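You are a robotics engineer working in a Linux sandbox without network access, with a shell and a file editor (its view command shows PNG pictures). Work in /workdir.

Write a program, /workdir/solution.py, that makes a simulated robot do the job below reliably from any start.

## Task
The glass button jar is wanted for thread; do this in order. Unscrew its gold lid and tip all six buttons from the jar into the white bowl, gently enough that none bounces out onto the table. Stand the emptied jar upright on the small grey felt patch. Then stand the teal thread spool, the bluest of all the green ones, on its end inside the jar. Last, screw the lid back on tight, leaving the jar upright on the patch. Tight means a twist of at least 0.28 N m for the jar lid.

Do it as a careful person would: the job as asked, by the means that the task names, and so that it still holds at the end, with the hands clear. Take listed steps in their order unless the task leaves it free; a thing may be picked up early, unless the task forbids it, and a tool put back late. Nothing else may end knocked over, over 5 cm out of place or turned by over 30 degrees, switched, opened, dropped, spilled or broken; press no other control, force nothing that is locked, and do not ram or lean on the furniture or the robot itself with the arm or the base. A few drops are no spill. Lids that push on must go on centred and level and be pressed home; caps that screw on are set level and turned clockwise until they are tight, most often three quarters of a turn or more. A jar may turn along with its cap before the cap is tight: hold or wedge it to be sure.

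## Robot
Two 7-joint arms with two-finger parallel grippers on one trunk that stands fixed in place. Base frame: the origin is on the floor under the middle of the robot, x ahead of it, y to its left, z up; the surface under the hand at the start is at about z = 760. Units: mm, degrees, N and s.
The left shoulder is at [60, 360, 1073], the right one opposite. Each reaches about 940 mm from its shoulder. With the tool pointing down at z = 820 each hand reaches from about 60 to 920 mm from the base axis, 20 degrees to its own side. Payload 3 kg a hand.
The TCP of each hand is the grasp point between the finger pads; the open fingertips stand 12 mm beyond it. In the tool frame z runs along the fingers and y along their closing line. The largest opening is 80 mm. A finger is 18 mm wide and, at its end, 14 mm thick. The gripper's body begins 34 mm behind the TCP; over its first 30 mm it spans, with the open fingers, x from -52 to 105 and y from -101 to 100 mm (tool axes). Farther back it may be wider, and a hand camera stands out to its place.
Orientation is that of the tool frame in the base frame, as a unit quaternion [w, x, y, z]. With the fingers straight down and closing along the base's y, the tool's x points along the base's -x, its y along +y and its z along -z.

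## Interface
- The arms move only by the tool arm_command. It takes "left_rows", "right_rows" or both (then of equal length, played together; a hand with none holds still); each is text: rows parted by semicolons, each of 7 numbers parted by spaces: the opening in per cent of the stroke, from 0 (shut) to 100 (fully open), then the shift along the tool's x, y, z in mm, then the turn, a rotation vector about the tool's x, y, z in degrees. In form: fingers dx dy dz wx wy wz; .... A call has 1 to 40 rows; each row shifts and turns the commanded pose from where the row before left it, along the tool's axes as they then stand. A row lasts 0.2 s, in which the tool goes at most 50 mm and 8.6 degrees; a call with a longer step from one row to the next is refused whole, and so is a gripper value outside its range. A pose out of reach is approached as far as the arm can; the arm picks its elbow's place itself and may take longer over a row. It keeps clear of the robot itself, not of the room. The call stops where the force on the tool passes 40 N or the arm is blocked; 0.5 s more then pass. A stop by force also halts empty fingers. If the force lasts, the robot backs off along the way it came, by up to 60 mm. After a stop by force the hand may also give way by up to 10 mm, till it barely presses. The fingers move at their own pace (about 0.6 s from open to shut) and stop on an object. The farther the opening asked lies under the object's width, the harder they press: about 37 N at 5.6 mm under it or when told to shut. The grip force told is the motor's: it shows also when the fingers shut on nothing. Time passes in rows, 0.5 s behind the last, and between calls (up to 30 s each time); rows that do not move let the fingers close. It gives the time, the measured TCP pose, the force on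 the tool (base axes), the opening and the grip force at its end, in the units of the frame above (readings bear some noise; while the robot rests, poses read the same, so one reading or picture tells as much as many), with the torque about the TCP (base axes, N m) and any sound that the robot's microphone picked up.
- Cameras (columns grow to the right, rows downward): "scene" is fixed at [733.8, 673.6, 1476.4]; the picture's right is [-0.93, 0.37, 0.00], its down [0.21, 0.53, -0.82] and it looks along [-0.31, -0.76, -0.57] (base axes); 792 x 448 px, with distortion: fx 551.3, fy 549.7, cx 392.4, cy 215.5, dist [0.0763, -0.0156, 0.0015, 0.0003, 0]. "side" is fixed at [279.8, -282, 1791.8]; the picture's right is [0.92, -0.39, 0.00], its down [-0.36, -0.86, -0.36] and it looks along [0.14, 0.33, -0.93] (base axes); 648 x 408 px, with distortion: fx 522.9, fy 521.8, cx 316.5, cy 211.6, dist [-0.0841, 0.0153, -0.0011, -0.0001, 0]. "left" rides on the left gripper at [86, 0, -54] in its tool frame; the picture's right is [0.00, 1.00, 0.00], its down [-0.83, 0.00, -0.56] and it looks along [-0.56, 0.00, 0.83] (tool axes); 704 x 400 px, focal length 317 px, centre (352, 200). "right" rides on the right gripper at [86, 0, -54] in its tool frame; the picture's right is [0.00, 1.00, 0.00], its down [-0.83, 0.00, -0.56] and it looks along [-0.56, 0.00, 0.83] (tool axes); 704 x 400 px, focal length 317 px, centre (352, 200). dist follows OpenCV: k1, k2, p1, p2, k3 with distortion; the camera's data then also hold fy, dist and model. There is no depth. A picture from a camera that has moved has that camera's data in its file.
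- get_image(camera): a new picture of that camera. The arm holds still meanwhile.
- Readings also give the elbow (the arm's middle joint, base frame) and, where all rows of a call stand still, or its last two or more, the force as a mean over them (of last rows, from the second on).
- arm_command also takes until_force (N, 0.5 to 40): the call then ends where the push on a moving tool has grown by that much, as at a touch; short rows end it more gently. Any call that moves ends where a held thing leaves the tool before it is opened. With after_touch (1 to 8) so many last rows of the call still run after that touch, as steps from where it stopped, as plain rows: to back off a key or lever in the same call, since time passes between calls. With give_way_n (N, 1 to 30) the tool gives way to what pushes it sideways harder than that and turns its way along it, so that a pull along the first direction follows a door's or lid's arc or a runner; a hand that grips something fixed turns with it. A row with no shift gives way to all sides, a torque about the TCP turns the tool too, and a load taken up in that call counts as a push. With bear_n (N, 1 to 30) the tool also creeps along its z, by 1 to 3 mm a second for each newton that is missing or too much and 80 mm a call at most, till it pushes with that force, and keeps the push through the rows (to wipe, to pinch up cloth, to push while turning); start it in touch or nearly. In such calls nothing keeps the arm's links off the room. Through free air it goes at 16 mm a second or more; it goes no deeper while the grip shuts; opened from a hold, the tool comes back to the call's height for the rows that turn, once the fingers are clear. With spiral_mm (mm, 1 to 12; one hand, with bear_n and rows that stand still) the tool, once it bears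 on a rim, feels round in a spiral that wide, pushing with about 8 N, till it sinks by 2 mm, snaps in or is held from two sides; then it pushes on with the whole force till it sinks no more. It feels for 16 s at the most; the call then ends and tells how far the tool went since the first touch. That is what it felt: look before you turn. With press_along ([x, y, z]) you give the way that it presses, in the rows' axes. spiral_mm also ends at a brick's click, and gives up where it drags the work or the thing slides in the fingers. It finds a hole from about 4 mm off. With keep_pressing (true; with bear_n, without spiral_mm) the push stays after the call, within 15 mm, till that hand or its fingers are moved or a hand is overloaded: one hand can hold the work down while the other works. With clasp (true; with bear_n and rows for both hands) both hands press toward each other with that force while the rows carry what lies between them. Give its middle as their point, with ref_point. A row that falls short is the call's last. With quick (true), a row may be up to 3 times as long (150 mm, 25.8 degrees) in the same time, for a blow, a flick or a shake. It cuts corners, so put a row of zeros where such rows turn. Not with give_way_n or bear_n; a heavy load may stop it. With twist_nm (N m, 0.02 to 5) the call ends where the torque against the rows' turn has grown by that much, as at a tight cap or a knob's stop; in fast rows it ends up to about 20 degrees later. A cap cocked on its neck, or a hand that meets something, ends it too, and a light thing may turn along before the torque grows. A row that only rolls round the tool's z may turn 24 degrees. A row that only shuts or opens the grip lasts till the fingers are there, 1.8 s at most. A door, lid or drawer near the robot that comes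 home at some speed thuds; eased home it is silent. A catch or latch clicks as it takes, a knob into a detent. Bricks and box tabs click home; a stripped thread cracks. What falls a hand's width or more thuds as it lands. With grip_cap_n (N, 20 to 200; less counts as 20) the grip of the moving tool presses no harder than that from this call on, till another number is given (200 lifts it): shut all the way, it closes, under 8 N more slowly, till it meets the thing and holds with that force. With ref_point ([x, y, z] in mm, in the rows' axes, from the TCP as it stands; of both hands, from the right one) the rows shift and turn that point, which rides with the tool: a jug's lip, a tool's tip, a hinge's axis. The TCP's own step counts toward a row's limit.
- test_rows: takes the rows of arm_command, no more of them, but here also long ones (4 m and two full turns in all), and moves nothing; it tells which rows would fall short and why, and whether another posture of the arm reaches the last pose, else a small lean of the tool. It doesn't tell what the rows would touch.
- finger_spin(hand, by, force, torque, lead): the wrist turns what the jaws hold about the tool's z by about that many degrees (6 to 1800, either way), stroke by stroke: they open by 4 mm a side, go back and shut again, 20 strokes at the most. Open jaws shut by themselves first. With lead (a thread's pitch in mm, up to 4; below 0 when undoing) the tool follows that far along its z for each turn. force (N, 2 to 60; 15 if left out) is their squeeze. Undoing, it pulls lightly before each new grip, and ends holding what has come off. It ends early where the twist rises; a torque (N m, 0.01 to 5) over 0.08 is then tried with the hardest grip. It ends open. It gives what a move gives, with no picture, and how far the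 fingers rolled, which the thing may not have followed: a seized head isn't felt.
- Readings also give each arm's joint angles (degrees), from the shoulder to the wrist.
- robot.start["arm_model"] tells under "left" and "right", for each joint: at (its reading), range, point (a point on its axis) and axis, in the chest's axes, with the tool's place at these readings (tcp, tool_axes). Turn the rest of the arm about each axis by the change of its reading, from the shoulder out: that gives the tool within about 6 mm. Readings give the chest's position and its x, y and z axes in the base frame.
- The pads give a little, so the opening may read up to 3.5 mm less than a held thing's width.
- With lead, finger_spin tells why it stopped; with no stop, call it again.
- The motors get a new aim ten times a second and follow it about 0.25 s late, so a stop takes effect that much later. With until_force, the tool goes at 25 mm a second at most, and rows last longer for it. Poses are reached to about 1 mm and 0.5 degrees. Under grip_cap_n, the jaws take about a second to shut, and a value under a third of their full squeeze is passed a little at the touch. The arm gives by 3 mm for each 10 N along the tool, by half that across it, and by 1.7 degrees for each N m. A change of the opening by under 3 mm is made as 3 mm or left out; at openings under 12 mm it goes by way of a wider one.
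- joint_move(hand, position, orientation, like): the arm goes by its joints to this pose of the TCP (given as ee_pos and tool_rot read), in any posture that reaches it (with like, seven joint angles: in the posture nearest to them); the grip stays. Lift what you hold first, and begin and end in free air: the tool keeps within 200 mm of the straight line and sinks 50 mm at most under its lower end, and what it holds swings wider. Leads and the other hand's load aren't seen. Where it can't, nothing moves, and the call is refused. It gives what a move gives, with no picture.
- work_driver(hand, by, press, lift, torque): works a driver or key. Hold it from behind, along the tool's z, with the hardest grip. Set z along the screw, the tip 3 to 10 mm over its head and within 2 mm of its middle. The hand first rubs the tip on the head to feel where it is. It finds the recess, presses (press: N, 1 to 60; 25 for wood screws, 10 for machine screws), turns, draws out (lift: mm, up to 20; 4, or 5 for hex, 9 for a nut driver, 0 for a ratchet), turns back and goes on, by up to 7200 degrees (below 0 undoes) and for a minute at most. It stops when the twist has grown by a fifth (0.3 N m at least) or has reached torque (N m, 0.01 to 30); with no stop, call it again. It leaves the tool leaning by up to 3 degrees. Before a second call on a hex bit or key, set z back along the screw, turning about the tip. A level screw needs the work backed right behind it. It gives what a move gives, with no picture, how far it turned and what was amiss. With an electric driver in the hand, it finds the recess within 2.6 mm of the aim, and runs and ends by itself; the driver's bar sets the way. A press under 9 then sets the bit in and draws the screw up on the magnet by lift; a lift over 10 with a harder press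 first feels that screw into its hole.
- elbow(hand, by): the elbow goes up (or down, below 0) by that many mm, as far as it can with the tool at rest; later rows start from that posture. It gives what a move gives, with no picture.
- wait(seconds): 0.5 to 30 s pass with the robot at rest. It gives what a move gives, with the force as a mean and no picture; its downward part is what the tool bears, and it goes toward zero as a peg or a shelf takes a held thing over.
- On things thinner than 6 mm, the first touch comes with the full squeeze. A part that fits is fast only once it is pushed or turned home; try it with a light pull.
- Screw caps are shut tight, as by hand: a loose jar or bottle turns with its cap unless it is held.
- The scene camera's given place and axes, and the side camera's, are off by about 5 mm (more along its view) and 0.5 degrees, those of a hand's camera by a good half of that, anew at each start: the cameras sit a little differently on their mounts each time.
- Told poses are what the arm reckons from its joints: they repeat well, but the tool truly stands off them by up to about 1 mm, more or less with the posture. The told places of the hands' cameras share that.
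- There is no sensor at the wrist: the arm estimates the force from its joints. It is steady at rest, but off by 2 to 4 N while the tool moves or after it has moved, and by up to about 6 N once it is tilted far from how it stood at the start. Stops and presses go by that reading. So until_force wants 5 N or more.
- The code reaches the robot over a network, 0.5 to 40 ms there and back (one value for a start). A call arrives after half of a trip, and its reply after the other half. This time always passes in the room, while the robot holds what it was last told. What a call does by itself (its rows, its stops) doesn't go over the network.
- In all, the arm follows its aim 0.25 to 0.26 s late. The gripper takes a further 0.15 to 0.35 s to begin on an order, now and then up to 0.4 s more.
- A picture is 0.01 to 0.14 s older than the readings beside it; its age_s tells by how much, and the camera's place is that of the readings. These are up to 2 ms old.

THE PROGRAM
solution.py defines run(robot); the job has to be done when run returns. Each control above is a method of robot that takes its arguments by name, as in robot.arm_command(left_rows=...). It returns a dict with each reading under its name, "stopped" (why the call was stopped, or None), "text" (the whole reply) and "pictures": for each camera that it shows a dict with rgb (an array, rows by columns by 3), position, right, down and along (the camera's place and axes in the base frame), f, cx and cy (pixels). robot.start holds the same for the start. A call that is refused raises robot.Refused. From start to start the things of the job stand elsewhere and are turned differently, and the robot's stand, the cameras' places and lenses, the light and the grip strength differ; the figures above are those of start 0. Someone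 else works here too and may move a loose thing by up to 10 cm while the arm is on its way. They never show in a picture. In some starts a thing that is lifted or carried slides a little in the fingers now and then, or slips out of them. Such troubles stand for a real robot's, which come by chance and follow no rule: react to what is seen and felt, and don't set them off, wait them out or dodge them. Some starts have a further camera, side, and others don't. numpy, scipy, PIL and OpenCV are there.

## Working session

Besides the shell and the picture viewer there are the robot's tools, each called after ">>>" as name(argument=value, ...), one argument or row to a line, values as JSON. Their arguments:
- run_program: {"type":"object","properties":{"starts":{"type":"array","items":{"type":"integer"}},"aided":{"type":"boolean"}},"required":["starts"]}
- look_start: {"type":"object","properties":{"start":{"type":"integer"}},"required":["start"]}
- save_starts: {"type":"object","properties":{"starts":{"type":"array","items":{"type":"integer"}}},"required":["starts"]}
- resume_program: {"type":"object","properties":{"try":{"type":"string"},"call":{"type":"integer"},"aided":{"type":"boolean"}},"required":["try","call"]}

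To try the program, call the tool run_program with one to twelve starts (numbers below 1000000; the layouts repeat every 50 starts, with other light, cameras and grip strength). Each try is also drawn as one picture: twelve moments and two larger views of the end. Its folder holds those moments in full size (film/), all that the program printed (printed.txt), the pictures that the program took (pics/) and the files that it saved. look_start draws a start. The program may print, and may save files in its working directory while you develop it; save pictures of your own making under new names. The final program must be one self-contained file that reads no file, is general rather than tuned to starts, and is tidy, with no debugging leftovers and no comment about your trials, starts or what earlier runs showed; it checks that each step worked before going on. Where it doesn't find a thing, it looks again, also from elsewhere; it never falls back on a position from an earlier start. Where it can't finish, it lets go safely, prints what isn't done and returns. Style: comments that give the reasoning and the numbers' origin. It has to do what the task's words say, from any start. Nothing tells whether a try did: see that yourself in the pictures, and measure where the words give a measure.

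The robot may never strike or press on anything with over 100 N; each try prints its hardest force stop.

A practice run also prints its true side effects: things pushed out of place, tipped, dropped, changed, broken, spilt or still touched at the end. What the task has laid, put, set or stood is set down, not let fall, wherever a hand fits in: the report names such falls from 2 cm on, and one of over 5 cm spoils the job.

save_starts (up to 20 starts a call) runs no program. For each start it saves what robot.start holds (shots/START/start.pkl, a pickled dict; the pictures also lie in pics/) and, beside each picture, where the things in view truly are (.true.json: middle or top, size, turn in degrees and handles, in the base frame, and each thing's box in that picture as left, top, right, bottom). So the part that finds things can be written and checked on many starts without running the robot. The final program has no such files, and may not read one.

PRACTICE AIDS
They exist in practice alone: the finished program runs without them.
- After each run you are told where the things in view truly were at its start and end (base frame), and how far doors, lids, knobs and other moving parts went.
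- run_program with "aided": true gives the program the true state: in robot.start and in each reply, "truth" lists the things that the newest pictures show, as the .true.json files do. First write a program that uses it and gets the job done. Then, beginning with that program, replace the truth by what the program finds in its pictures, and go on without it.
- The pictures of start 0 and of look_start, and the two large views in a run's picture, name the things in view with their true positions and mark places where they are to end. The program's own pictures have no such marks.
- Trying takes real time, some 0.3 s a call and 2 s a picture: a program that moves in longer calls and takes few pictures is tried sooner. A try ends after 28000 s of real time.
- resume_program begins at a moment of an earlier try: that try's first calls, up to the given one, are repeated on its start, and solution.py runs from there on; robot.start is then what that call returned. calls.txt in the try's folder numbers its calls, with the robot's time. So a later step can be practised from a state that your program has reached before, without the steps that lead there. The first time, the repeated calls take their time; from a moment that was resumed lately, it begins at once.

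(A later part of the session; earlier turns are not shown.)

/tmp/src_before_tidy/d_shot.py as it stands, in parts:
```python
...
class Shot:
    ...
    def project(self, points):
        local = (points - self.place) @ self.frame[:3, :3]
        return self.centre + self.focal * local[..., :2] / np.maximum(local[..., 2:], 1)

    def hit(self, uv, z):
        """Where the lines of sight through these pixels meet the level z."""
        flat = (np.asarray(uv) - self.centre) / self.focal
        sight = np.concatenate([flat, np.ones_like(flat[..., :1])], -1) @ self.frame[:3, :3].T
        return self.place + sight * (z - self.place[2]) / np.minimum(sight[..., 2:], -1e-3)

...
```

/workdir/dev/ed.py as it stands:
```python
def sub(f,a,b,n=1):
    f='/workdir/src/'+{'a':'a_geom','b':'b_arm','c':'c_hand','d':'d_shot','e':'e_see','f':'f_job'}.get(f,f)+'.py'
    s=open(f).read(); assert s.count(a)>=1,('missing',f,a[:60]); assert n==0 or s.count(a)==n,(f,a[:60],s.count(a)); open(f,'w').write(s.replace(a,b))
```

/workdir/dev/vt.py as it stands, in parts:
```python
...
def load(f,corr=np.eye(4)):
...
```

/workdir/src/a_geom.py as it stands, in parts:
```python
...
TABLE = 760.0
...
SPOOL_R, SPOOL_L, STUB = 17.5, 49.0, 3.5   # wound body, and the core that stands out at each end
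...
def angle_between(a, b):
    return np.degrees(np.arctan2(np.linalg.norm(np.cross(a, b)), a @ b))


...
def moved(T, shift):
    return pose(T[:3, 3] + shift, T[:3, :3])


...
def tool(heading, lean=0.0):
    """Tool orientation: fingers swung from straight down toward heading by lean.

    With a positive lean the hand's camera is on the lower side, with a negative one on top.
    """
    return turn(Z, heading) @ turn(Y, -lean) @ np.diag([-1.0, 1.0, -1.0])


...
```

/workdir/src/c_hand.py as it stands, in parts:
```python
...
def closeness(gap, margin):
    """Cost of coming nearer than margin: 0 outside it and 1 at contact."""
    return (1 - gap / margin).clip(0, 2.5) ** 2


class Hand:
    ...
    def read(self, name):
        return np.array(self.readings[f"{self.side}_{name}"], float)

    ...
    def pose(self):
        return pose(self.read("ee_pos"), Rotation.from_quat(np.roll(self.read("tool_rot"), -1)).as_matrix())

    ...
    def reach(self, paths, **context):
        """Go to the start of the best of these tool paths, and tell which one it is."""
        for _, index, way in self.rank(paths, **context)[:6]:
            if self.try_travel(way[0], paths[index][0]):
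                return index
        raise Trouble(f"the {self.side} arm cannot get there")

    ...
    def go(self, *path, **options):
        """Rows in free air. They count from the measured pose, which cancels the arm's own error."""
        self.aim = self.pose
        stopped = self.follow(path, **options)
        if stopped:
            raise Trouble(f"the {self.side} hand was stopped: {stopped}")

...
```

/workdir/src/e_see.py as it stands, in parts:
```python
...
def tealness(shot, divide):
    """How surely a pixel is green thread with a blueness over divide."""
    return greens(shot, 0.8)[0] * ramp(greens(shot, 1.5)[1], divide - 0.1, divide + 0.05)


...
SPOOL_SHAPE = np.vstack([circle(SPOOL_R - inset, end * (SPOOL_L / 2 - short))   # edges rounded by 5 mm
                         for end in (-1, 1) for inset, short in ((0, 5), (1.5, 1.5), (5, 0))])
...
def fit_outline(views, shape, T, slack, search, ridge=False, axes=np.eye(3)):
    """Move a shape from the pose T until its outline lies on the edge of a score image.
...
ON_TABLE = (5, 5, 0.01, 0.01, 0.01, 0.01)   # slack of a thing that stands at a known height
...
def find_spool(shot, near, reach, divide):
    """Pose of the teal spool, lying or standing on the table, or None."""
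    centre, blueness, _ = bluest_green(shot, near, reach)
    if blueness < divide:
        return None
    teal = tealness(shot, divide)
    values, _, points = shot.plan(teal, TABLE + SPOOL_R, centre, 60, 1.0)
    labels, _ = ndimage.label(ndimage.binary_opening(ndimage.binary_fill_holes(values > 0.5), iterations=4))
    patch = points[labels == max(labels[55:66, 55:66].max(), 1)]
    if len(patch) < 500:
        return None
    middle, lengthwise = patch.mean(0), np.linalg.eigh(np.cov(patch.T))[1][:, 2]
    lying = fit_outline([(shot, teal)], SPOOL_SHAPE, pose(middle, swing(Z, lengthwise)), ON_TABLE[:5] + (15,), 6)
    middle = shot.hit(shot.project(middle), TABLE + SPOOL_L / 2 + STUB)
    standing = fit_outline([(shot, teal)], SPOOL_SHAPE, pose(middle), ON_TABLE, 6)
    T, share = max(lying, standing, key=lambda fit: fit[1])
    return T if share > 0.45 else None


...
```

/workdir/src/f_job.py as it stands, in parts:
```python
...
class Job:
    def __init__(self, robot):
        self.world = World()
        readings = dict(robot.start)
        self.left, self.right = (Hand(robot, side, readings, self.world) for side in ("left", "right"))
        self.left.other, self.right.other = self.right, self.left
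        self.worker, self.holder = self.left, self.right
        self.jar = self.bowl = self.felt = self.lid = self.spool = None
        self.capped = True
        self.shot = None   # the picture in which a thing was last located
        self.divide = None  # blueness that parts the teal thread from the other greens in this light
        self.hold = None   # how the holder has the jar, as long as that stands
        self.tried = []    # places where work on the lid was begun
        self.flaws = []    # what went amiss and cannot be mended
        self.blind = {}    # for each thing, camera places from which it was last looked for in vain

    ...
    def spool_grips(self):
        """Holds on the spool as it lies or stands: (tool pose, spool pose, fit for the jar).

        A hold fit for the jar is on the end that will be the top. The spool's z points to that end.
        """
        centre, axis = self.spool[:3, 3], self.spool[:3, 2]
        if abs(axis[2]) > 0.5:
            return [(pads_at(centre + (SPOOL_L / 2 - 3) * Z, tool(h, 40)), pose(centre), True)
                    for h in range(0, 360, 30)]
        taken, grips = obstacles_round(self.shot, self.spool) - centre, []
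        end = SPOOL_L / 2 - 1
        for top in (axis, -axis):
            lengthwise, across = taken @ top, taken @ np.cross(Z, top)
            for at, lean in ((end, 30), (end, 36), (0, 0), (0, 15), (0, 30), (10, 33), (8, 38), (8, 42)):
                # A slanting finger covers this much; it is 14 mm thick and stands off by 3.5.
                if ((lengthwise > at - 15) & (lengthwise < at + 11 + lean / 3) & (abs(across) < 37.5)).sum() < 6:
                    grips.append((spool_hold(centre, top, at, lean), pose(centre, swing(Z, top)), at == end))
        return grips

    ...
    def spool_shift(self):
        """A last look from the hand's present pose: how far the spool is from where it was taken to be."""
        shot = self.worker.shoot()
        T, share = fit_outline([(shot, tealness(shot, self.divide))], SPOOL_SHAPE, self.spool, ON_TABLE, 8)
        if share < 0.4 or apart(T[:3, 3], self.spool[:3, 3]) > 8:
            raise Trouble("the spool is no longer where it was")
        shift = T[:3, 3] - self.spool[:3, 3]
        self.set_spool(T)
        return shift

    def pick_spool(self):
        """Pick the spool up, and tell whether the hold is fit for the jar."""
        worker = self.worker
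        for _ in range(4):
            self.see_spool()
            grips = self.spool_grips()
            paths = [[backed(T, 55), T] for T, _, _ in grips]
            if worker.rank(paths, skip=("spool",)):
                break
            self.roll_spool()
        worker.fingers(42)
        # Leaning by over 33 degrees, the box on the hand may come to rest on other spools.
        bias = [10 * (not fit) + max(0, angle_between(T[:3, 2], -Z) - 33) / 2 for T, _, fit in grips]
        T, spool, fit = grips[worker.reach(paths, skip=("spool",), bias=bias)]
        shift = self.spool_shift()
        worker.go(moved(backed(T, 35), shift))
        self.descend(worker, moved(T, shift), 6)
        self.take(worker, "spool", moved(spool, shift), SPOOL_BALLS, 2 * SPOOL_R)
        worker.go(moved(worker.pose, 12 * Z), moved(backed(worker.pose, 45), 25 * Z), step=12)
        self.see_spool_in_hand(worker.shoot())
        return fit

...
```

```bash
cd /workdir && python3 - <<'P'
import pickle,glob,collections
c=collections.Counter()
for f in glob.glob('/workdir/runs/0[1-6]*/*spool*.pkl'):
    try: d=pickle.load(open(f,'rb'))
    except Exception: continue
    for t in d.get('truth') or []:
        if t['name']=='thread spool' and t['size'][0]==35 and 'tilt' in t and (t['tilt']<4 or t['tilt']>176) and t['centre'][2]<800: c[(t['tilt']>90,t['centre'][2])]+=1
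print(sorted(c.items()))
P
ls runs/063_start137/state_*spool_to_jar.st
```

```text
[((False, 788.0), 10), ((False, 792.0), 7), ((False, 795.0), 203), ((True, 785.0), 27), ((True, 795.0), 87)]
runs/063_start137/state_186_spool_to_jar.st
runs/063_start137/state_233_spool_to_jar.st
runs/063_start137/state_254_spool_to_jar.st
runs/063_start137/state_276_spool_to_jar.st
runs/063_start137/state_296_spool_to_jar.st
runs/063_start137/state_316_spool_to_jar.st
runs/063_start137/state_336_spool_to_jar.st
runs/063_start137/state_356_spool_to_jar.st
```

```bash
cd /workdir && python3 - <<'P'
exec(open('dev/ed.py').read())
sub('e','''    middle = shot.hit(shot.project(middle), TABLE + SPOOL_L / 2 + STUB)
''','''    middle = shot.hit(shot.project(middle), TABLE + (SPOOL_L + STUB) / 2)   # it may stand on its core or its thread
''')
sub('f','''tool(h, 40)), pose(centre), True)''','''tool(h, 30)), pose(centre), True)''')
sub('f','''        T, share = fit_outline([(shot, tealness(shot, self.divide))], SPOOL_SHAPE, self.spool, ON_TABLE, 8)
''','''        teal = tealness(shot, self.divide - 0.1)   # the hand shades it
        T, share = fit_outline([(shot, teal)], SPOOL_SHAPE, self.spool, ON_TABLE, 8)
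''')
sub('f','''        bias = [10 * (not fit) + max(0, angle_between(T[:3, 2], -Z) - 33) / 2 for T, _, fit in grips]
        T, spool, fit = grips[worker.reach(paths, skip=("spool",), bias=bias)]
''','''        bias = [10 * (not fit) + max(0, angle_between(T[:3, 2], -Z) - 33) / 2
                + sum(6 * closeness(angle_between(T[:3, 2], z), 40) for z in self.missed) for T, _, fit in grips]
        T, spool, fit = grips[worker.reach(paths, skip=("spool",), bias=bias)]
        self.missed.append(T[:3, 2])
''')
sub('f','''SPOOL_BALLS, 2 * SPOOL_R)
        worker.go(moved(worker.pose, 12 * Z)''','''SPOOL_BALLS, 2 * SPOOL_R)
        self.missed.clear()
        worker.go(moved(worker.pose, 12 * Z)''')
sub('f','''        self.flaws = []    # what''','''        self.missed = []   # directions from which the fingers have not got hold of the spool
        self.flaws = []    # what''')
P
grep -v "rank\|shot \|fit_outline\|find_" runs/063_start151/log.txt | awk '$1>=255' | grep "^ *[0-9]* *[0-9.]* \{1,5\}[a-z!<]\|!!\|REFUSED\|short" | cut -c1-170 | grep -v "rest \|<see_jar_in\|free_\|fingers" | head -90
```

```text
 261  372.8     <spool_in_jar -> 4.64  
 261  372.8     rock_jar 
 294  428.6     spool_in_jar 
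 299  433.7     <spool_in_jar -> 0.96  
 299  433.7 close_jar 
 299  433.7   see_jar 
 300  435.1     left.try_travel [-0.1 -0.1 -0.1  2.5 -0.1  1.2 -0.1] T[394.7 447.4 945. ] z[-44   0 -90] -> True  
 301  435.1   <see_jar -> None [343.3 447.8 763. ] err [2.3 0.8] 
 301  435.1   keep_spool_upright 
 301  435.1     spool_in_jar 
 305  438.0     <spool_in_jar -> 0.94  
 305  438.0   plan_hold ((40,-40),(10,-50),(-10,-50))
 305  438.0     see_jar 
 307  439.0     <see_jar -> None [343.8 446.7 763. ] err [ 2.8 -0.3] 
 307  439.0     holds [343.8 446.7 763. ] ((40,-40),(10,-50),(-10,-50))
 307  439.0     <holds -> [14]  
 307  439.0   <plan_hold -> [8]  
 308  441.3     left.try_travel [-0.3 -0.6 -0.2  2.4 -0.1  1.8 -0. ] T[ 300.  500. 1150.] z[-40 -14 -91] -> True  
 308  441.3   pick_lid 
 308  441.3     see_lid 
 314  450.1     <see_lid -> None [359.6 206.5 775. ] err [1.6 0.5] 
 316  452.7     right.try_travel [ 1.   0.5  0.   2.1 -0.9  0.3  1.3] T[358.9 206.1 855.8] z[ 37  21 -91] -> True  
 318  453.6     descend right T[358.3 206.2 775.8] z[ 37  21 -91] 3
 319  455.5     take right lid T[359.1 206.7 775. ] z[  0   0 100] arr 54.00
 321  458.9   lid_hand_over [5]
 324  463.6     right.try_travel [ 0.7  1.2  1.   1.1 -0.7  0.9 -0.5] T[335.6 422.4 944.8] z[-14  40 -91] -> True  
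 325  463.6   hold_jar [8]
 328  468.1     left.try_travel [-0.7  0.6 -0.1  2.   0.5  1.9  0.2] T[371.5 522.8 876. ] z[-34 -93 -14] -> True  
 334  470.7     descend left T[345.3 454.6 816. ] z[-34 -93 -14]
 336  474.2     take left jar T[343.3 448.9 763. ] z[  0   0 100] arr 64.00
 337  475.8   lid_hand_over [5]
 338  476.7     right.try_travel [ 0.6  1.2  1.1  1.1 -0.9  1.  -0.5] T[334.7 424.8 944.8] z[-14  40 -91] -> True  
 339  476.7     test_rows: right hand would fall short: row 8 (row 8: the arm would meet the other arm; short by 0.0 mm and 7.0 degrees; no clear posture reaches the last
 339  476.7     !! lid_hand_over the arm has no room to turn the lid here
 339  476.7   !! close_jar the arm has no room to turn the lid here
 339  476.7 let_go 
 339  476.7     on_neck 
 339  476.7     <on_neck -> False  
 340  478.0     put_aside right [8]
 347  491.2     release_jar 
 354  506.8     right.try_travel [-0.6 -0.6  0.1  2.4 -0.   1.8 -0.2] T[ 300. -500. 1150.] z[-40  14 -91] -> True  
 356  510.1     left.try_travel [-0.6 -0.6  0.1  2.4 -0.   1.8 -0.2] T[ 300.  500. 1150.] z[-40 -14 -91] -> True  
 356  510.1 close_jar 
 356  510.1   see_jar 
 358  513.2     left.try_travel [-0.2  0.4  0.1  2.1 -0.1  1.7 -0.1] T[430.  448.9 907.8] z[-83   0 -56] -> True  
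 359  513.2   <see_jar -> None [343.8 446.9 763. ] err [ 1.8 -0.1] 
 359  513.2   keep_spool_upright 
 359  513.2     spool_in_jar 
 363  515.8     <spool_in_jar -> 7.17  
 363  515.8     rock_jar 
 397  572.9     spool_in_jar 
 402  577.7     <spool_in_jar -> 0.91  
 402  577.7   plan_hold ((40,-40),(10,-50),(-10,-50))
 402  577.7     see_jar 
 404  579.2     <see_jar -> None [345.3 449.  763. ] err [2.3 1. ] 
 404  579.2     holds [345.3 449.  763. ] ((40,-40),(10,-50),(-10,-50))
 404  579.2     <holds -> [8]  
 404  579.2   <plan_hold -> [7]  
 405  581.2     left.try_travel [-0.6 -0.6  0.1  2.4 -0.   1.8 -0.2] T[ 300.  500. 1150.] z[-40 -14 -91] -> True  
 405  581.2   pick_lid 
 405  581.2     see_lid 
 410  588.0     <see_lid -> None [360.  299.7 775. ] err [-0.   0.7] 
 412  590.3     right.try_travel [ 1.   0.7  0.1  1.8  0.3  0.3 -0.8] T[360.  298.8 855.8] z[  0  42 -91] -> True  
 414  591.2     descend right T[360.8 298.3 775.8] z[  0  42 -91] 3
 415  593.2     take right lid T[360.8 299.1 775. ] z[  0   0 100] arr 54.00
 417  596.3   lid_hand_over [5]
 420  600.2     right.try_travel [ 0.7  1.2  1.   1.1 -0.7  0.9 -0.5] T[337.  424.7 944.8] z[-14  40 -91] -> True  
 421  600.2   hold_jar [7]
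 424  604.4     left.try_travel [-0.7  0.6 -0.1  2.   0.5  1.9  0.2] T[373.  525.1 876. ] z[-34 -93 -14] -> True  
 430  607.1     descend left T[347.4 455.5 816. ] z[-34 -93 -14]
 432  610.4     take left jar T[345.4 449.8 763. ] z[  0   0 100] arr 64.00
 433  612.2   lid_hand_over [5]
 434  613.0     right.try_travel [ 0.7  1.2  1.   1.1 -0.7  0.9 -0.5] T[336.8 425.7 944.8] z[-14  40 -91] -> True  
 435  613.0     test_rows: right hand would fall short: row 8 (row 8: the arm would meet the other arm; short by 0.0 mm and 7.0 degrees; no clear posture reaches the last
 435  613.0     !! lid_hand_over the arm has no room to turn the lid here
 435  613.0   !! close_jar the arm has no room to turn the lid here
 435  613.0 let_go 
 435  613.0     on_neck 
 435  613.0     <on_neck -> False  
 436  614.3     put_aside right [8]
 442  625.4     release_jar 
 448  638.0     right.try_travel [-0.6 -0.6  0.1  2.4 -0.   1.8 -0.2] T[ 300. -500. 1150.] z[-40  14 -91] -> True  
 450  641.4     left.try_travel [-0.6 -0.6  0.1  2.4 -0.   1.8 -0.2] T[ 300.  500. 1150.] z[-40 -14 -91] -> True  
 450  641.4 close_jar 
 450  641.4   see_jar 
 452  644.5     left.try_travel [-0.2  0.4  0.1  2.1 -0.1  1.7 -0.1] T[432.  449.9 907.8] z[-83   0 -56] -> True  
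 453  644.5   <see_jar -> None [346.  447.8 763. ] err [ 2.  -0.2] 
 453  644.5   keep_spool_upright 
 453  644.5     spool_in_jar 
 457  647.4     <spool_in_jar -> 7.12  
```

```bash
cd /workdir && wc -l src/* && cat mk
```

```text
   111 src/a_geom.py
   179 src/b_arm.py
   287 src/c_hand.py
    88 src/d_shot.py
   420 src/e_see.py
  1165 src/f_job.py
  2250 total
#!/bin/bash
# ./mk            final program;  ./mk d  with debug wrapper;  ./mk d STATEFILE STEP [extra.py]  resume
cd /workdir
python3 - "$@" <<'P'
import sys,glob
s='\n\n'.join(open(f).read().rstrip('\n')+'\n' for f in sorted(glob.glob('src/*.py')))
a=sys.argv[1:]
if a:
    s+=open('dev/dbg.py').read()
    if len(a)>2: s+='\nRESUME=(%r,%r)\n'%('/workdir/'+a[1],a[2])
    if len(a)>3: s+=open(a[3]).read()
    if len(a)==2: s+=open(a[1]).read()
open('solution.py','w').write(s)
compile(s,'solution.py','exec')
P
python3 -m pyflakes solution.py 2>/dev/null | grep -v "imported but\|redefinition" ; wc -l solution.py
```

```bash
cd /workdir && cat src/f_job.py | sed -n 1,420p
```

```text
# ---------------------------------------------------------------- how things are held

def ball_ring(radius, z, size, count=6):
    return np.column_stack([circle(radius, z)[::60 // count], np.full(count, size)])


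# Balls that cover what is carried, in its own frame.
JAR_BALLS = np.vstack([ball_ring(20, 15, 14), ball_ring(20, 38, 14), ball_ring(20, 60, 14), ball_ring(13, 86, 14)])
LID_BALLS = ball_ring(19, -7.5, 8)
SPOOL_BALLS = np.array([(0, 0, z, SPOOL_R) for z in (-12, 0, 12)], float)
PAD = np.array([0.0, 0.0, 2.0])   # middle of the pads, which run from -8 to 12 along the tool's z
PAD_CORNERS = np.array([(x, 0, z) for x in (-9, 9) for z in (-8, 12)], float)
# Angles, from the holder's line, between which the lid hand can swing without meeting the holder's
# camera. The shorter strokes are for places close to its shoulder.
OPENING = ((-40, 40), (-50, 10), (-50, -10))
CLOSING = tuple(ends[::-1] for ends in OPENING)
PITCH = 4.0      # mm that the lid rises in a full turn
TIGHT = 0.28     # N m, from the task
Hold = namedtuple("Hold", "cost holder heading postures ends")


def carried(T, balls):
    return np.column_stack([balls[:, :3] @ T[:3, :3].T + T[:3, 3], balls[:, 3]])


def pads_at(point, R):
    return pose(point - R @ PAD, R)


def side_hold(jar, heading, back=0.0):
    """The holder's pose: camera on top, fingers on the straight part of the jar.

    Pitched down by 8 degrees at this height, the box under the gripper clears the table by 8 mm;
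    6 mm short of the axis, the gripper's body clears the glass.
    """
    return pose(jar + 53 * Z - (6 + back) * toward(heading), tool(heading + 180, -82))


def side_approach(jar, heading):
    return [moved(side_hold(jar, heading, 75), 60 * Z), side_hold(jar, heading, 75), side_hold(jar, heading)]


def top_hold(top, heading, lean=25):
    """A hold on the lid or the neck. Leaning by 25 degrees, the hand clears the holder's camera."""
    return pads_at(top - Z, tool(heading, lean))


def stroke(top, heading, start, end, rise=0.0):
    """The lid hand's poses from one angle to another, counted from the holder's line."""
    parts = np.linspace(0, 1, int(abs(end - start) / 5) + 2)
    return [top_hold(top + s * rise * Z, heading + 180 + start + s * (end - start)) for s in parts]


def lid_work(top, heading, start, end):
    """The lid hand's way down beside the holder's camera and through one stroke."""
    poses = stroke(top, heading, start, end)
    return [moved(poses[0], 80 * Z + 25 * toward(heading)), moved(poses[0], 35 * Z), *poses[::3], poses[-1]]


def spool_hold(centre, top, at=SPOOL_L / 2 - 1, lean=30):
    """A hold on the lying spool, so far from its centre toward the end that top points to.

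    The steeper the lean, the higher the hold, or the box on the hand meets other spools.
    """
    return pads_at(centre + at * top + (4 + max(0, lean - 30) / 2) * Z, tool(heading_of(top), -lean))


def pouring(bowl, heading, roll, held):
    """Tool poses, 10 degrees apart, that tip the jar toward heading with its lip low over the bowl.

    held is the jar's pose in the tool frame, and roll is how far the fingers point off the heading.
    Buttons slide from about 100 degrees on, but the shoulder, 33 degrees flatter than the wall, can
    hold them up to 155; so the poses go on to 170.
    """
    held = held @ pose(np.zeros(3), turn(Z, heading_of(held[2, :3])))
    balls = np.vstack([JAR_BALLS, carried(np.linalg.inv(held), BALLS[LINK == 7, 1:])])
    jars, lifts = [], []
    for tilt in range(0, 171, 10):
        tip = turn(Z, heading) @ turn(Y, tilt)
        # The jar starts beside the bowl. Buttons fly on for 2 to 6 cm, so the lip stays short of the middle.
        lip = bowl - np.interp(tilt, (0, 90, 140, 170), (100, 22, 22, 10)) * toward(heading)
        jars.append(pose(lip - tip @ (21, 0, JAR_H), tip @ turn(Z, roll)))
        x, y, z, size = carried(jars[-1], balls).T
        over = (np.hypot(x - bowl[0], y - bowl[1]) - BOWL_R + 3).clip(-50)
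        rim = BOWL_H + np.sqrt(((size + 10) ** 2 - over ** 2).clip(0))
        floor = np.where(abs(over) < size + 10, np.maximum(rim, size), size + np.where(over < 0, 25, 12))
        # Upright, it is carried just higher than the rim: from there its camera sees the whole bowl.
        lifts.append(max((TABLE + floor - z).max(), np.interp(tilt, (0, 100), (JAR_H + BOWL_H + 10, 42))))
    # Smoothed upward, so that the jar does not bob.
    lifts = ndimage.uniform_filter1d(ndimage.maximum_filter1d(lifts, 3), 3)
    return [moved(jar, lift * Z) @ np.linalg.inv(held) for jar, lift in zip(jars, lifts)]


def laying_over(jar, heading, held):
    """Tool poses that lay the jar over toward heading, low above the table.

    It goes 10 degrees past level, so that a spool wedged between wall and floor comes free.
    """
    balls = np.vstack([JAR_BALLS, carried(np.linalg.inv(held), BALLS[LINK == 7, 1:])])
    middle, poses = jar[:3, 3] + JAR_H / 2 * Z, []
    for tilt in range(0, 101, 10):
        T = pose(middle, turn(toward(heading + 90), tilt)) @ pose(-middle) @ jar
        _, _, z, size = carried(T, balls).T
        poses.append(moved(T, max(0, (TABLE + 18 + size - z).max()) * Z) @ np.linalg.inv(held))
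    return poses


def upright(held, R, origin):
    """Tool pose near the orientation R that has the held thing upright, its origin at origin."""
    R = swing(R @ held[:3, 2], Z) @ R
    return pose(origin - R @ held[:3, 3], R)


# ---------------------------------------------------------------- the job

class Job:
    def __init__(self, robot):
        self.world = World()
        readings = dict(robot.start)
        self.left, self.right = (Hand(robot, side, readings, self.world) for side in ("left", "right"))
        self.left.other, self.right.other = self.right, self.left
        self.worker, self.holder = self.left, self.right
        self.jar = self.bowl = self.felt = self.lid = self.spool = None
        self.capped = True
        self.shot = None   # the picture in which a thing was last located
        self.divide = None  # blueness that parts the teal thread from the other greens in this light
        self.hold = None   # how the holder has the jar, as long as that stands
        self.tried = []    # places where work on the lid was begun
        self.missed = []   # directions from which the fingers have not got hold of the spool
        self.flaws = []    # what went amiss and cannot be mended
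        self.blind = {}    # for each thing, camera places from which it was last looked for in vain

    # ---- looking

    def rest(self, hand):
        if np.linalg.norm(hand.pose[:3, 3] - hand.rest_pose[:3, 3]) > 20:
            hand.reach([[hand.rest_pose]])

    def survey(self):
        """Look the table over with both cameras: where the job's things are, and what else is there."""
        pairs = []
        # Straight down, then ahead, then from high enough to see the tops of tall things.
        for x, z, lean in ((380, 1160, -19), (450, 1160, 0), (330, 1340, 10)):
            for hand, y in ((self.left, 260), (self.right, -260)):
                hand.fingers(80)
                hand.go(pose((x, y, z), tool(0, lean)), step=45)
                first = hand.shoot()
                hand.shift(45 * Y)
                pairs.append((first, hand.shoot()))
        views = [(shot, shot.hit(shot.centre, TABLE)) for shot, _ in pairs]
        lids = [find_lid(shot, TABLE + LID_TOP, middle, 480, CAPPED_SHAPE) for shot, middle in views[:4]]
        lid = next((T[:3, 3] for T in lids if T is not None), None)
        bowl, felt = (max((find(shot, middle, 480) for shot, middle in views[:2]), key=lambda f: f[1])[0]
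                      for find in (find_bowl, find_felt))
        spool, self.divide = teal_among_greens(views)

        # The near looks need the clutter, and the clutter map needs the job's things taken out.
        heights, bare = clutter_map(pairs)
        seen = [p for p in (lid, spool) + tuple(T[:3, 3] for T in (bowl, felt) if T is not None) if p is not None]
        self.world.set_clutter(heights * (grid_points()[..., 0] > min(p[0] for p in seen)))
        self.rest(self.holder)
        self.jar = None if lid is None else at_height(lid, TABLE)
        self.see_jar()
        self.calibrate(self.worker)
        self.bowl = None if bowl is None else bowl[:3, 3]
        self.felt = felt
        self.spool = None if spool is None else pose(spool)
        self.see_felt()
        self.see_bowl()
        self.see_jar()

        points = grid_points()
        places = [(self.jar, JAR_R), (self.bowl, BOWL_R), (self.felt[:3, 3], 64)]
        # Only what lies beyond the nearest of the job's things is sure to be table and not floor.
        table = points[..., 0] > min(p[0] - 0.8 * radius for p, radius in places)
        places += [(p, 40) for p in seen if p is not spool]   # where they were when the map was made
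        own = np.any([apart(points, p) < radius + 22 for p, radius in places], 0)
        self.world.set_clutter(heights * (table & ~own))
        self.world.bare = ndimage.distance_transform_edt(np.pad(table & (bare | own), 1), CELL)[1:-1, 1:-1]
        self.rest(self.worker)
        self.calibrate(self.holder)
        self.rest(self.holder)

    def calibrate(self, hand):
        """Measure where the hand's camera truly sits, by looking at the lid from three sides."""
        for _ in range(3):
            top, sightings, headings = self.jar + LID_TOP * Z, [], list(range(0, 360, 20))
            for _ in range(3):
                try:
                    shot = hand.look(top, 145, (0, 20, -20), headings)
                except Trouble:
                    break
                shot.frame = shot.told
                T = find_lid(shot, top[2], top, 40, CAPPED_SHAPE, ANY_HEIGHT)
                if T is not None:
                    sightings.append((shot.told, T))
                used = heading_of(shot.told[:3, 0]) - 90
                headings = [h for h in headings if abs((h - used + 180) % 360 - 180) > 70]
            if len(sightings) > 1:
                correction, misfit = camera_correction(sightings)
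                if misfit < 2:
                    hand.correction = correction
                    return
            self.see_jar(hand)   # the sightings disagree: the jar may have been moved meanwhile
        raise Trouble(f"the {hand.side} camera could not be checked")

    def locate(self, name, find, guess, z, distance, hand=None, **directions):
        """Pose of a thing, from a near look at where it was; failing that, from other and wider looks."""
        hand = hand or self.worker
        looks = [] if guess is None else [(guess, True), (guess, True), (guess, False)]
        looks += [((x, y), False) for x in (350, 580, 780) for y in (50, 330, -230)]
        failed = self.blind.setdefault(name, [])
        for _ in range(len(looks) + 5):
            if not looks:
                break
            place, near = looks.pop(0)
            target = at_height(place, z)
            try:
                shot = hand.look(target, distance if near else 340, avoid=failed, **directions if near else {})
            except Trouble:
                continue
            T = find(shot, target, 110 if near else 300)
            if T is None:
                failed.append(shot.place)
            elif near and apart(T[:3, 3], target) < 25:
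                failed.clear()
                self.shot = shot
                return T
            else:
                looks.insert(0, (T[:3, 3], True))
        raise Trouble(f"the {name} was not found")

    def on_felt(self, p, inset=0.0):
        """Whether p lies over the felt, at least inset mm from its edges."""
        if self.felt is None:
            return False
        local = self.felt[:3, :3].T @ (p - self.felt[:3, 3])
        return (abs(local[:2]) < np.array(FELT_SIZE) / 2 - inset).all()

    def set_jar(self, p):
        self.jar = at_height(p, TABLE + FELT_H * self.on_felt(p))
        self.world.things["jar"] = (self.jar, JAR_R, LID_TOP + 3)

    def jar_in(self, shot, near, reach):
        """The standing jar in a picture, by its lid or else by the ring on its neck."""
        base = TABLE + FELT_H * self.on_felt(near)
        T = find_lid(shot, base + LID_TOP, near, reach, CAPPED_SHAPE, (5, 5, 3, 0.01, 0.01, 0.01))
        if T is not None and abs(T[2, 3] - base - LID_TOP) < 15:
            self.capped = True
            return moved(T, -LID_TOP * Z)
        T = find_ring(shot, base, near, reach, (5, 5, 1, 0.01, 0.01, 0.01))
        self.capped &= T is None
        return T

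    def see_jar(self, hand=None):
        self.set_jar(self.locate("jar", self.jar_in, self.jar, TABLE + LID_TOP, 170, hand)[:3, 3])

    def see_bowl(self):
        self.set_bowl(self.locate("bowl", lambda *view: find_bowl(*view)[0], self.bowl, TABLE + BOWL_H, 300)[:3, 3])

    def set_bowl(self, p):
        self.bowl = p
        self.world.things["bowl"] = (p, BOWL_R, BOWL_H)

    def see_felt(self):
        def round_the_jar(shot, near, reach):
            if "jar" in self.world.things:
                shot.shown[shot.cover(JAR_SHAPE + self.jar)] = 0
            jar = self.holder.pose[:3, 3] if self.holder.cargo else self.jar
            return find_felt(shot, near, reach, jar, self.felt)[0]

        guess, directions = None if self.felt is None else self.felt[:3, 3], {}
        if self.on_felt(self.jar, -20):   # with the jar on it, most of it shows from beside a long edge
            along = heading_of(self.felt[:3, 0])
            directions = dict(headings=[along + a for a in (60, 90, 120, 240, 270, 300)], slants=(25, -25, 12, -12))
        self.felt = self.locate("felt", round_the_jar, guess, TABLE, 290, **directions)

    def see_lid(self):
        def lying(shot, near, reach):
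            T = find_lid(shot, TABLE + LID_H, near, reach, slack=(5, 5, 2, 0.01, 0.01, 0.01))
            return T if T is not None and abs(T[2, 3] - TABLE - LID_H) < 8 else None

        self.set_lid(self.locate("lid", lying, self.lid, TABLE + LID_H, 190)[:3, 3])

    def set_lid(self, p):
        self.lid = at_height(p, TABLE + LID_H + FELT_H * self.on_felt(p))
        self.world.things["lid"] = (self.lid - LID_H * Z, LID_R, LID_H)

    def see_spool(self):
        guess = None if self.spool is None else self.spool[:3, 3]
        find = partial(find_spool, divide=self.divide)
        self.set_spool(self.locate("teal spool", find, guess, TABLE + SPOOL_R, 200))

    def set_spool(self, T):
        self.spool = T
        self.world.things["spool"] = (at_height(T[:3, 3], TABLE), 30, 2 * (T[2, 3] - TABLE))

    def free_spots(self, near, radius, count=8):
        """Places on the bare table with so much room round them, the nearest first."""
        points = grid_points()
        room = self.world.bare.copy()
        for foot, size, _ in [*self.world.things.values(), (self.felt[:3, 3], 75, 0)]:
            room = np.minimum(room, apart(points, foot) - size)
        points = points[room > radius]
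        spots = []
        while len(points) and len(spots) < count:
            spots.append(points[apart(points, near).argmin()])
            points = points[apart(points, spots[-1]) > 60]
        return spots

    # ---- carrying

    def take(self, hand, name, T, balls, width):
        """Shut the fingers on a thing at the pose T, and from now on plan with it in the hand."""
        hand.fingers(0)
        if not hand.holds(width):
            raise Trouble(f"the {name} is not in the fingers")
        hand.held = np.linalg.inv(hand.pose) @ T
        hand.held[1, 3] = 0   # the fingers have centred it between them
        hand.load, hand.width, hand.cargo = carried(hand.held, balls), width, name
        self.world.things.pop(name, None)

    def descend(self, hand, T, spare=1.0):
        """Feel down onto a hold. Something in the way ends that well short of it."""
        if hand.feel(T, step=4) and np.linalg.norm(hand.pose[:3, 3] - T[:3, 3]) > spare:
            raise Trouble(f"the {hand.side} hand met something")
        if np.linalg.norm(hand.pose[:3, 3] - T[:3, 3]) < 4 and spare <= 1:
            hand.go(T)

    def set_down(self, hand, T, above=15):
        """Lower what the hand holds until it rests, at about the tool pose T, and let go."""
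        hand.go(moved(T, above * Z), step=above)
        if not hand.feel(moved(T, -15 * Z), step=1, force=5):
            raise Trouble(f"the {hand.cargo} found nothing to stand on")
        where = hand.pose @ hand.held
        {"jar": self.set_jar, "lid": self.set_lid}.get(hand.cargo, lambda p: self.set_spool(where))(where[:3, 3])
        hand.fingers(min(80, hand.width + 25))

    def level_paths(self, hand, goals):
        """Ways to each goal that keep the jar upright: up, over and round, down; each with a cost.

        The jar may slide or slip out on the way, so it is best kept low and not over the bowl.
        """
        here, paths = hand.pose, []
        for goal in goals:
            spin = (heading_of(goal[:3, 1]) - heading_of(here[:3, 1]) + 180) % 360 - 180
            line = np.linspace(here[:3, 3], goal[:3, 3], 31)
            routes = [(line[15], lift, lift / 30) for lift in (0, 45, 95)]
            if apart(line, self.bowl).min() < BOWL_R + JAR_R:
                aside = 180 * toward(heading_of(line[-1] - line[0]) + 90)
                routes = [(line[15], 70, 5)] + [(self.bowl + side * aside, lift, 0.5 + lift / 30)
                                                for side in (1, -1) for lift in (0, 45)]
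            for via, lift, cost in routes:
                z = line[:, 2].min() + lift
                start, end = (moved(T, max(0, z - T[2, 3]) * Z) for T in (here, goal))
                for angle in (spin, spin - 360 * np.sign(spin)) if abs(spin) > 120 else (spin,):
                    middle = pose(at_height(via, z), turn(Z, angle / 2) @ here[:3, :3])
                    paths.append((cost, [start, middle, end, goal]))
        return paths

    def carry_jar(self, hand, places):
        """Carry the jar upright and low to the handiest of these places, and stand it there."""
        R = hand.pose[:3, :3]
        stands = [upright(hand.held, turn(Z, a) @ R, p) for p in places for a in range(-180, 180, 15)]
        if not stands:
            return False
        costs, paths = zip(*self.level_paths(hand, [moved(T, 22 * Z) for T in stands]))
        whole = [path + [moved(path[-1], -22 * Z)] for path in paths]
        for _, i, _ in hand.rank(whole, True, costs)[:12]:
            path, goal = paths[i], paths[i][-1]
            if hand.can_follow(whole[i]):
                place = (goal @ hand.held)[:3, 3] - 22 * Z
                hand.go(*path, step=18, twist=5)
                if hand is self.holder:
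                    self.see_jar_in_hand()
                self.set_down(hand, upright(hand.held, goal[:3, :3], place))
                return True
        return False

    # ---- the jar

    def holds(self, jar, strokes):
        """Ways to hold the jar from the side, best first, that leave room for one of the strokes.

        Close to the left shoulder that arm is too folded to close the jar; the hands then change
        parts. A cost over 11 means joints within a few degrees of their limits.
        """
        headings, holds = range(-180, 180, 10), []
        for holder in (self.right, self.left) if strokes is CLOSING else (self.holder,):
            worker = holder.other
            parked = worker.rank([[worker.rest_pose]], skip=("jar",))
            for cost, i, way in holder.rank([side_approach(jar, h) for h in headings], skip=("jar",),
                                            other_q=parked[0][2][0] if parked else None)[:14]:
                work = worker.rank([lid_work(jar + LID_TOP * Z, headings[i], *ends) for ends in strokes],
                                   bias=(0, 2.5, 4.5), skip=("jar",), other_q=way[-1], paired=True)
                holds += [Hold(cost + more, holder, headings[i], way, strokes[k]) for more, k, _ in work[:1]]
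                if not strokes:
                    holds.append(Hold(cost, holder, headings[i], way, None))
            if any(hold.cost < 7 for hold in holds):
                break
        return sorted((hold for hold in holds if hold.cost < 11 or not strokes), key=lambda hold: hold.cost)

    def plan_hold(self, strokes):
        """Look at the jar and give the ways to hold it.

        If there are none, or the lid has twice given trouble in this place, it is moved first.
        """
        self.rest(self.holder)
        self.see_jar()
        holds = self.holds(self.jar, strokes)
        if not holds or sum(apart(p, self.jar) < 30 for p, kind in self.tried if strokes and kind is strokes) > 1:
            self.shift_jar(self.workplaces(self.jar, strokes))
            self.see_jar()
            holds = self.holds(self.jar, strokes)
        if not holds:
            raise Trouble("the jar cannot be held")
        self.tried.append((self.jar, strokes))
        self.worker, self.holder = holds[0].holder.other, holds[0].holder
        return [hold for hold in holds if hold.holder is self.holder]
```

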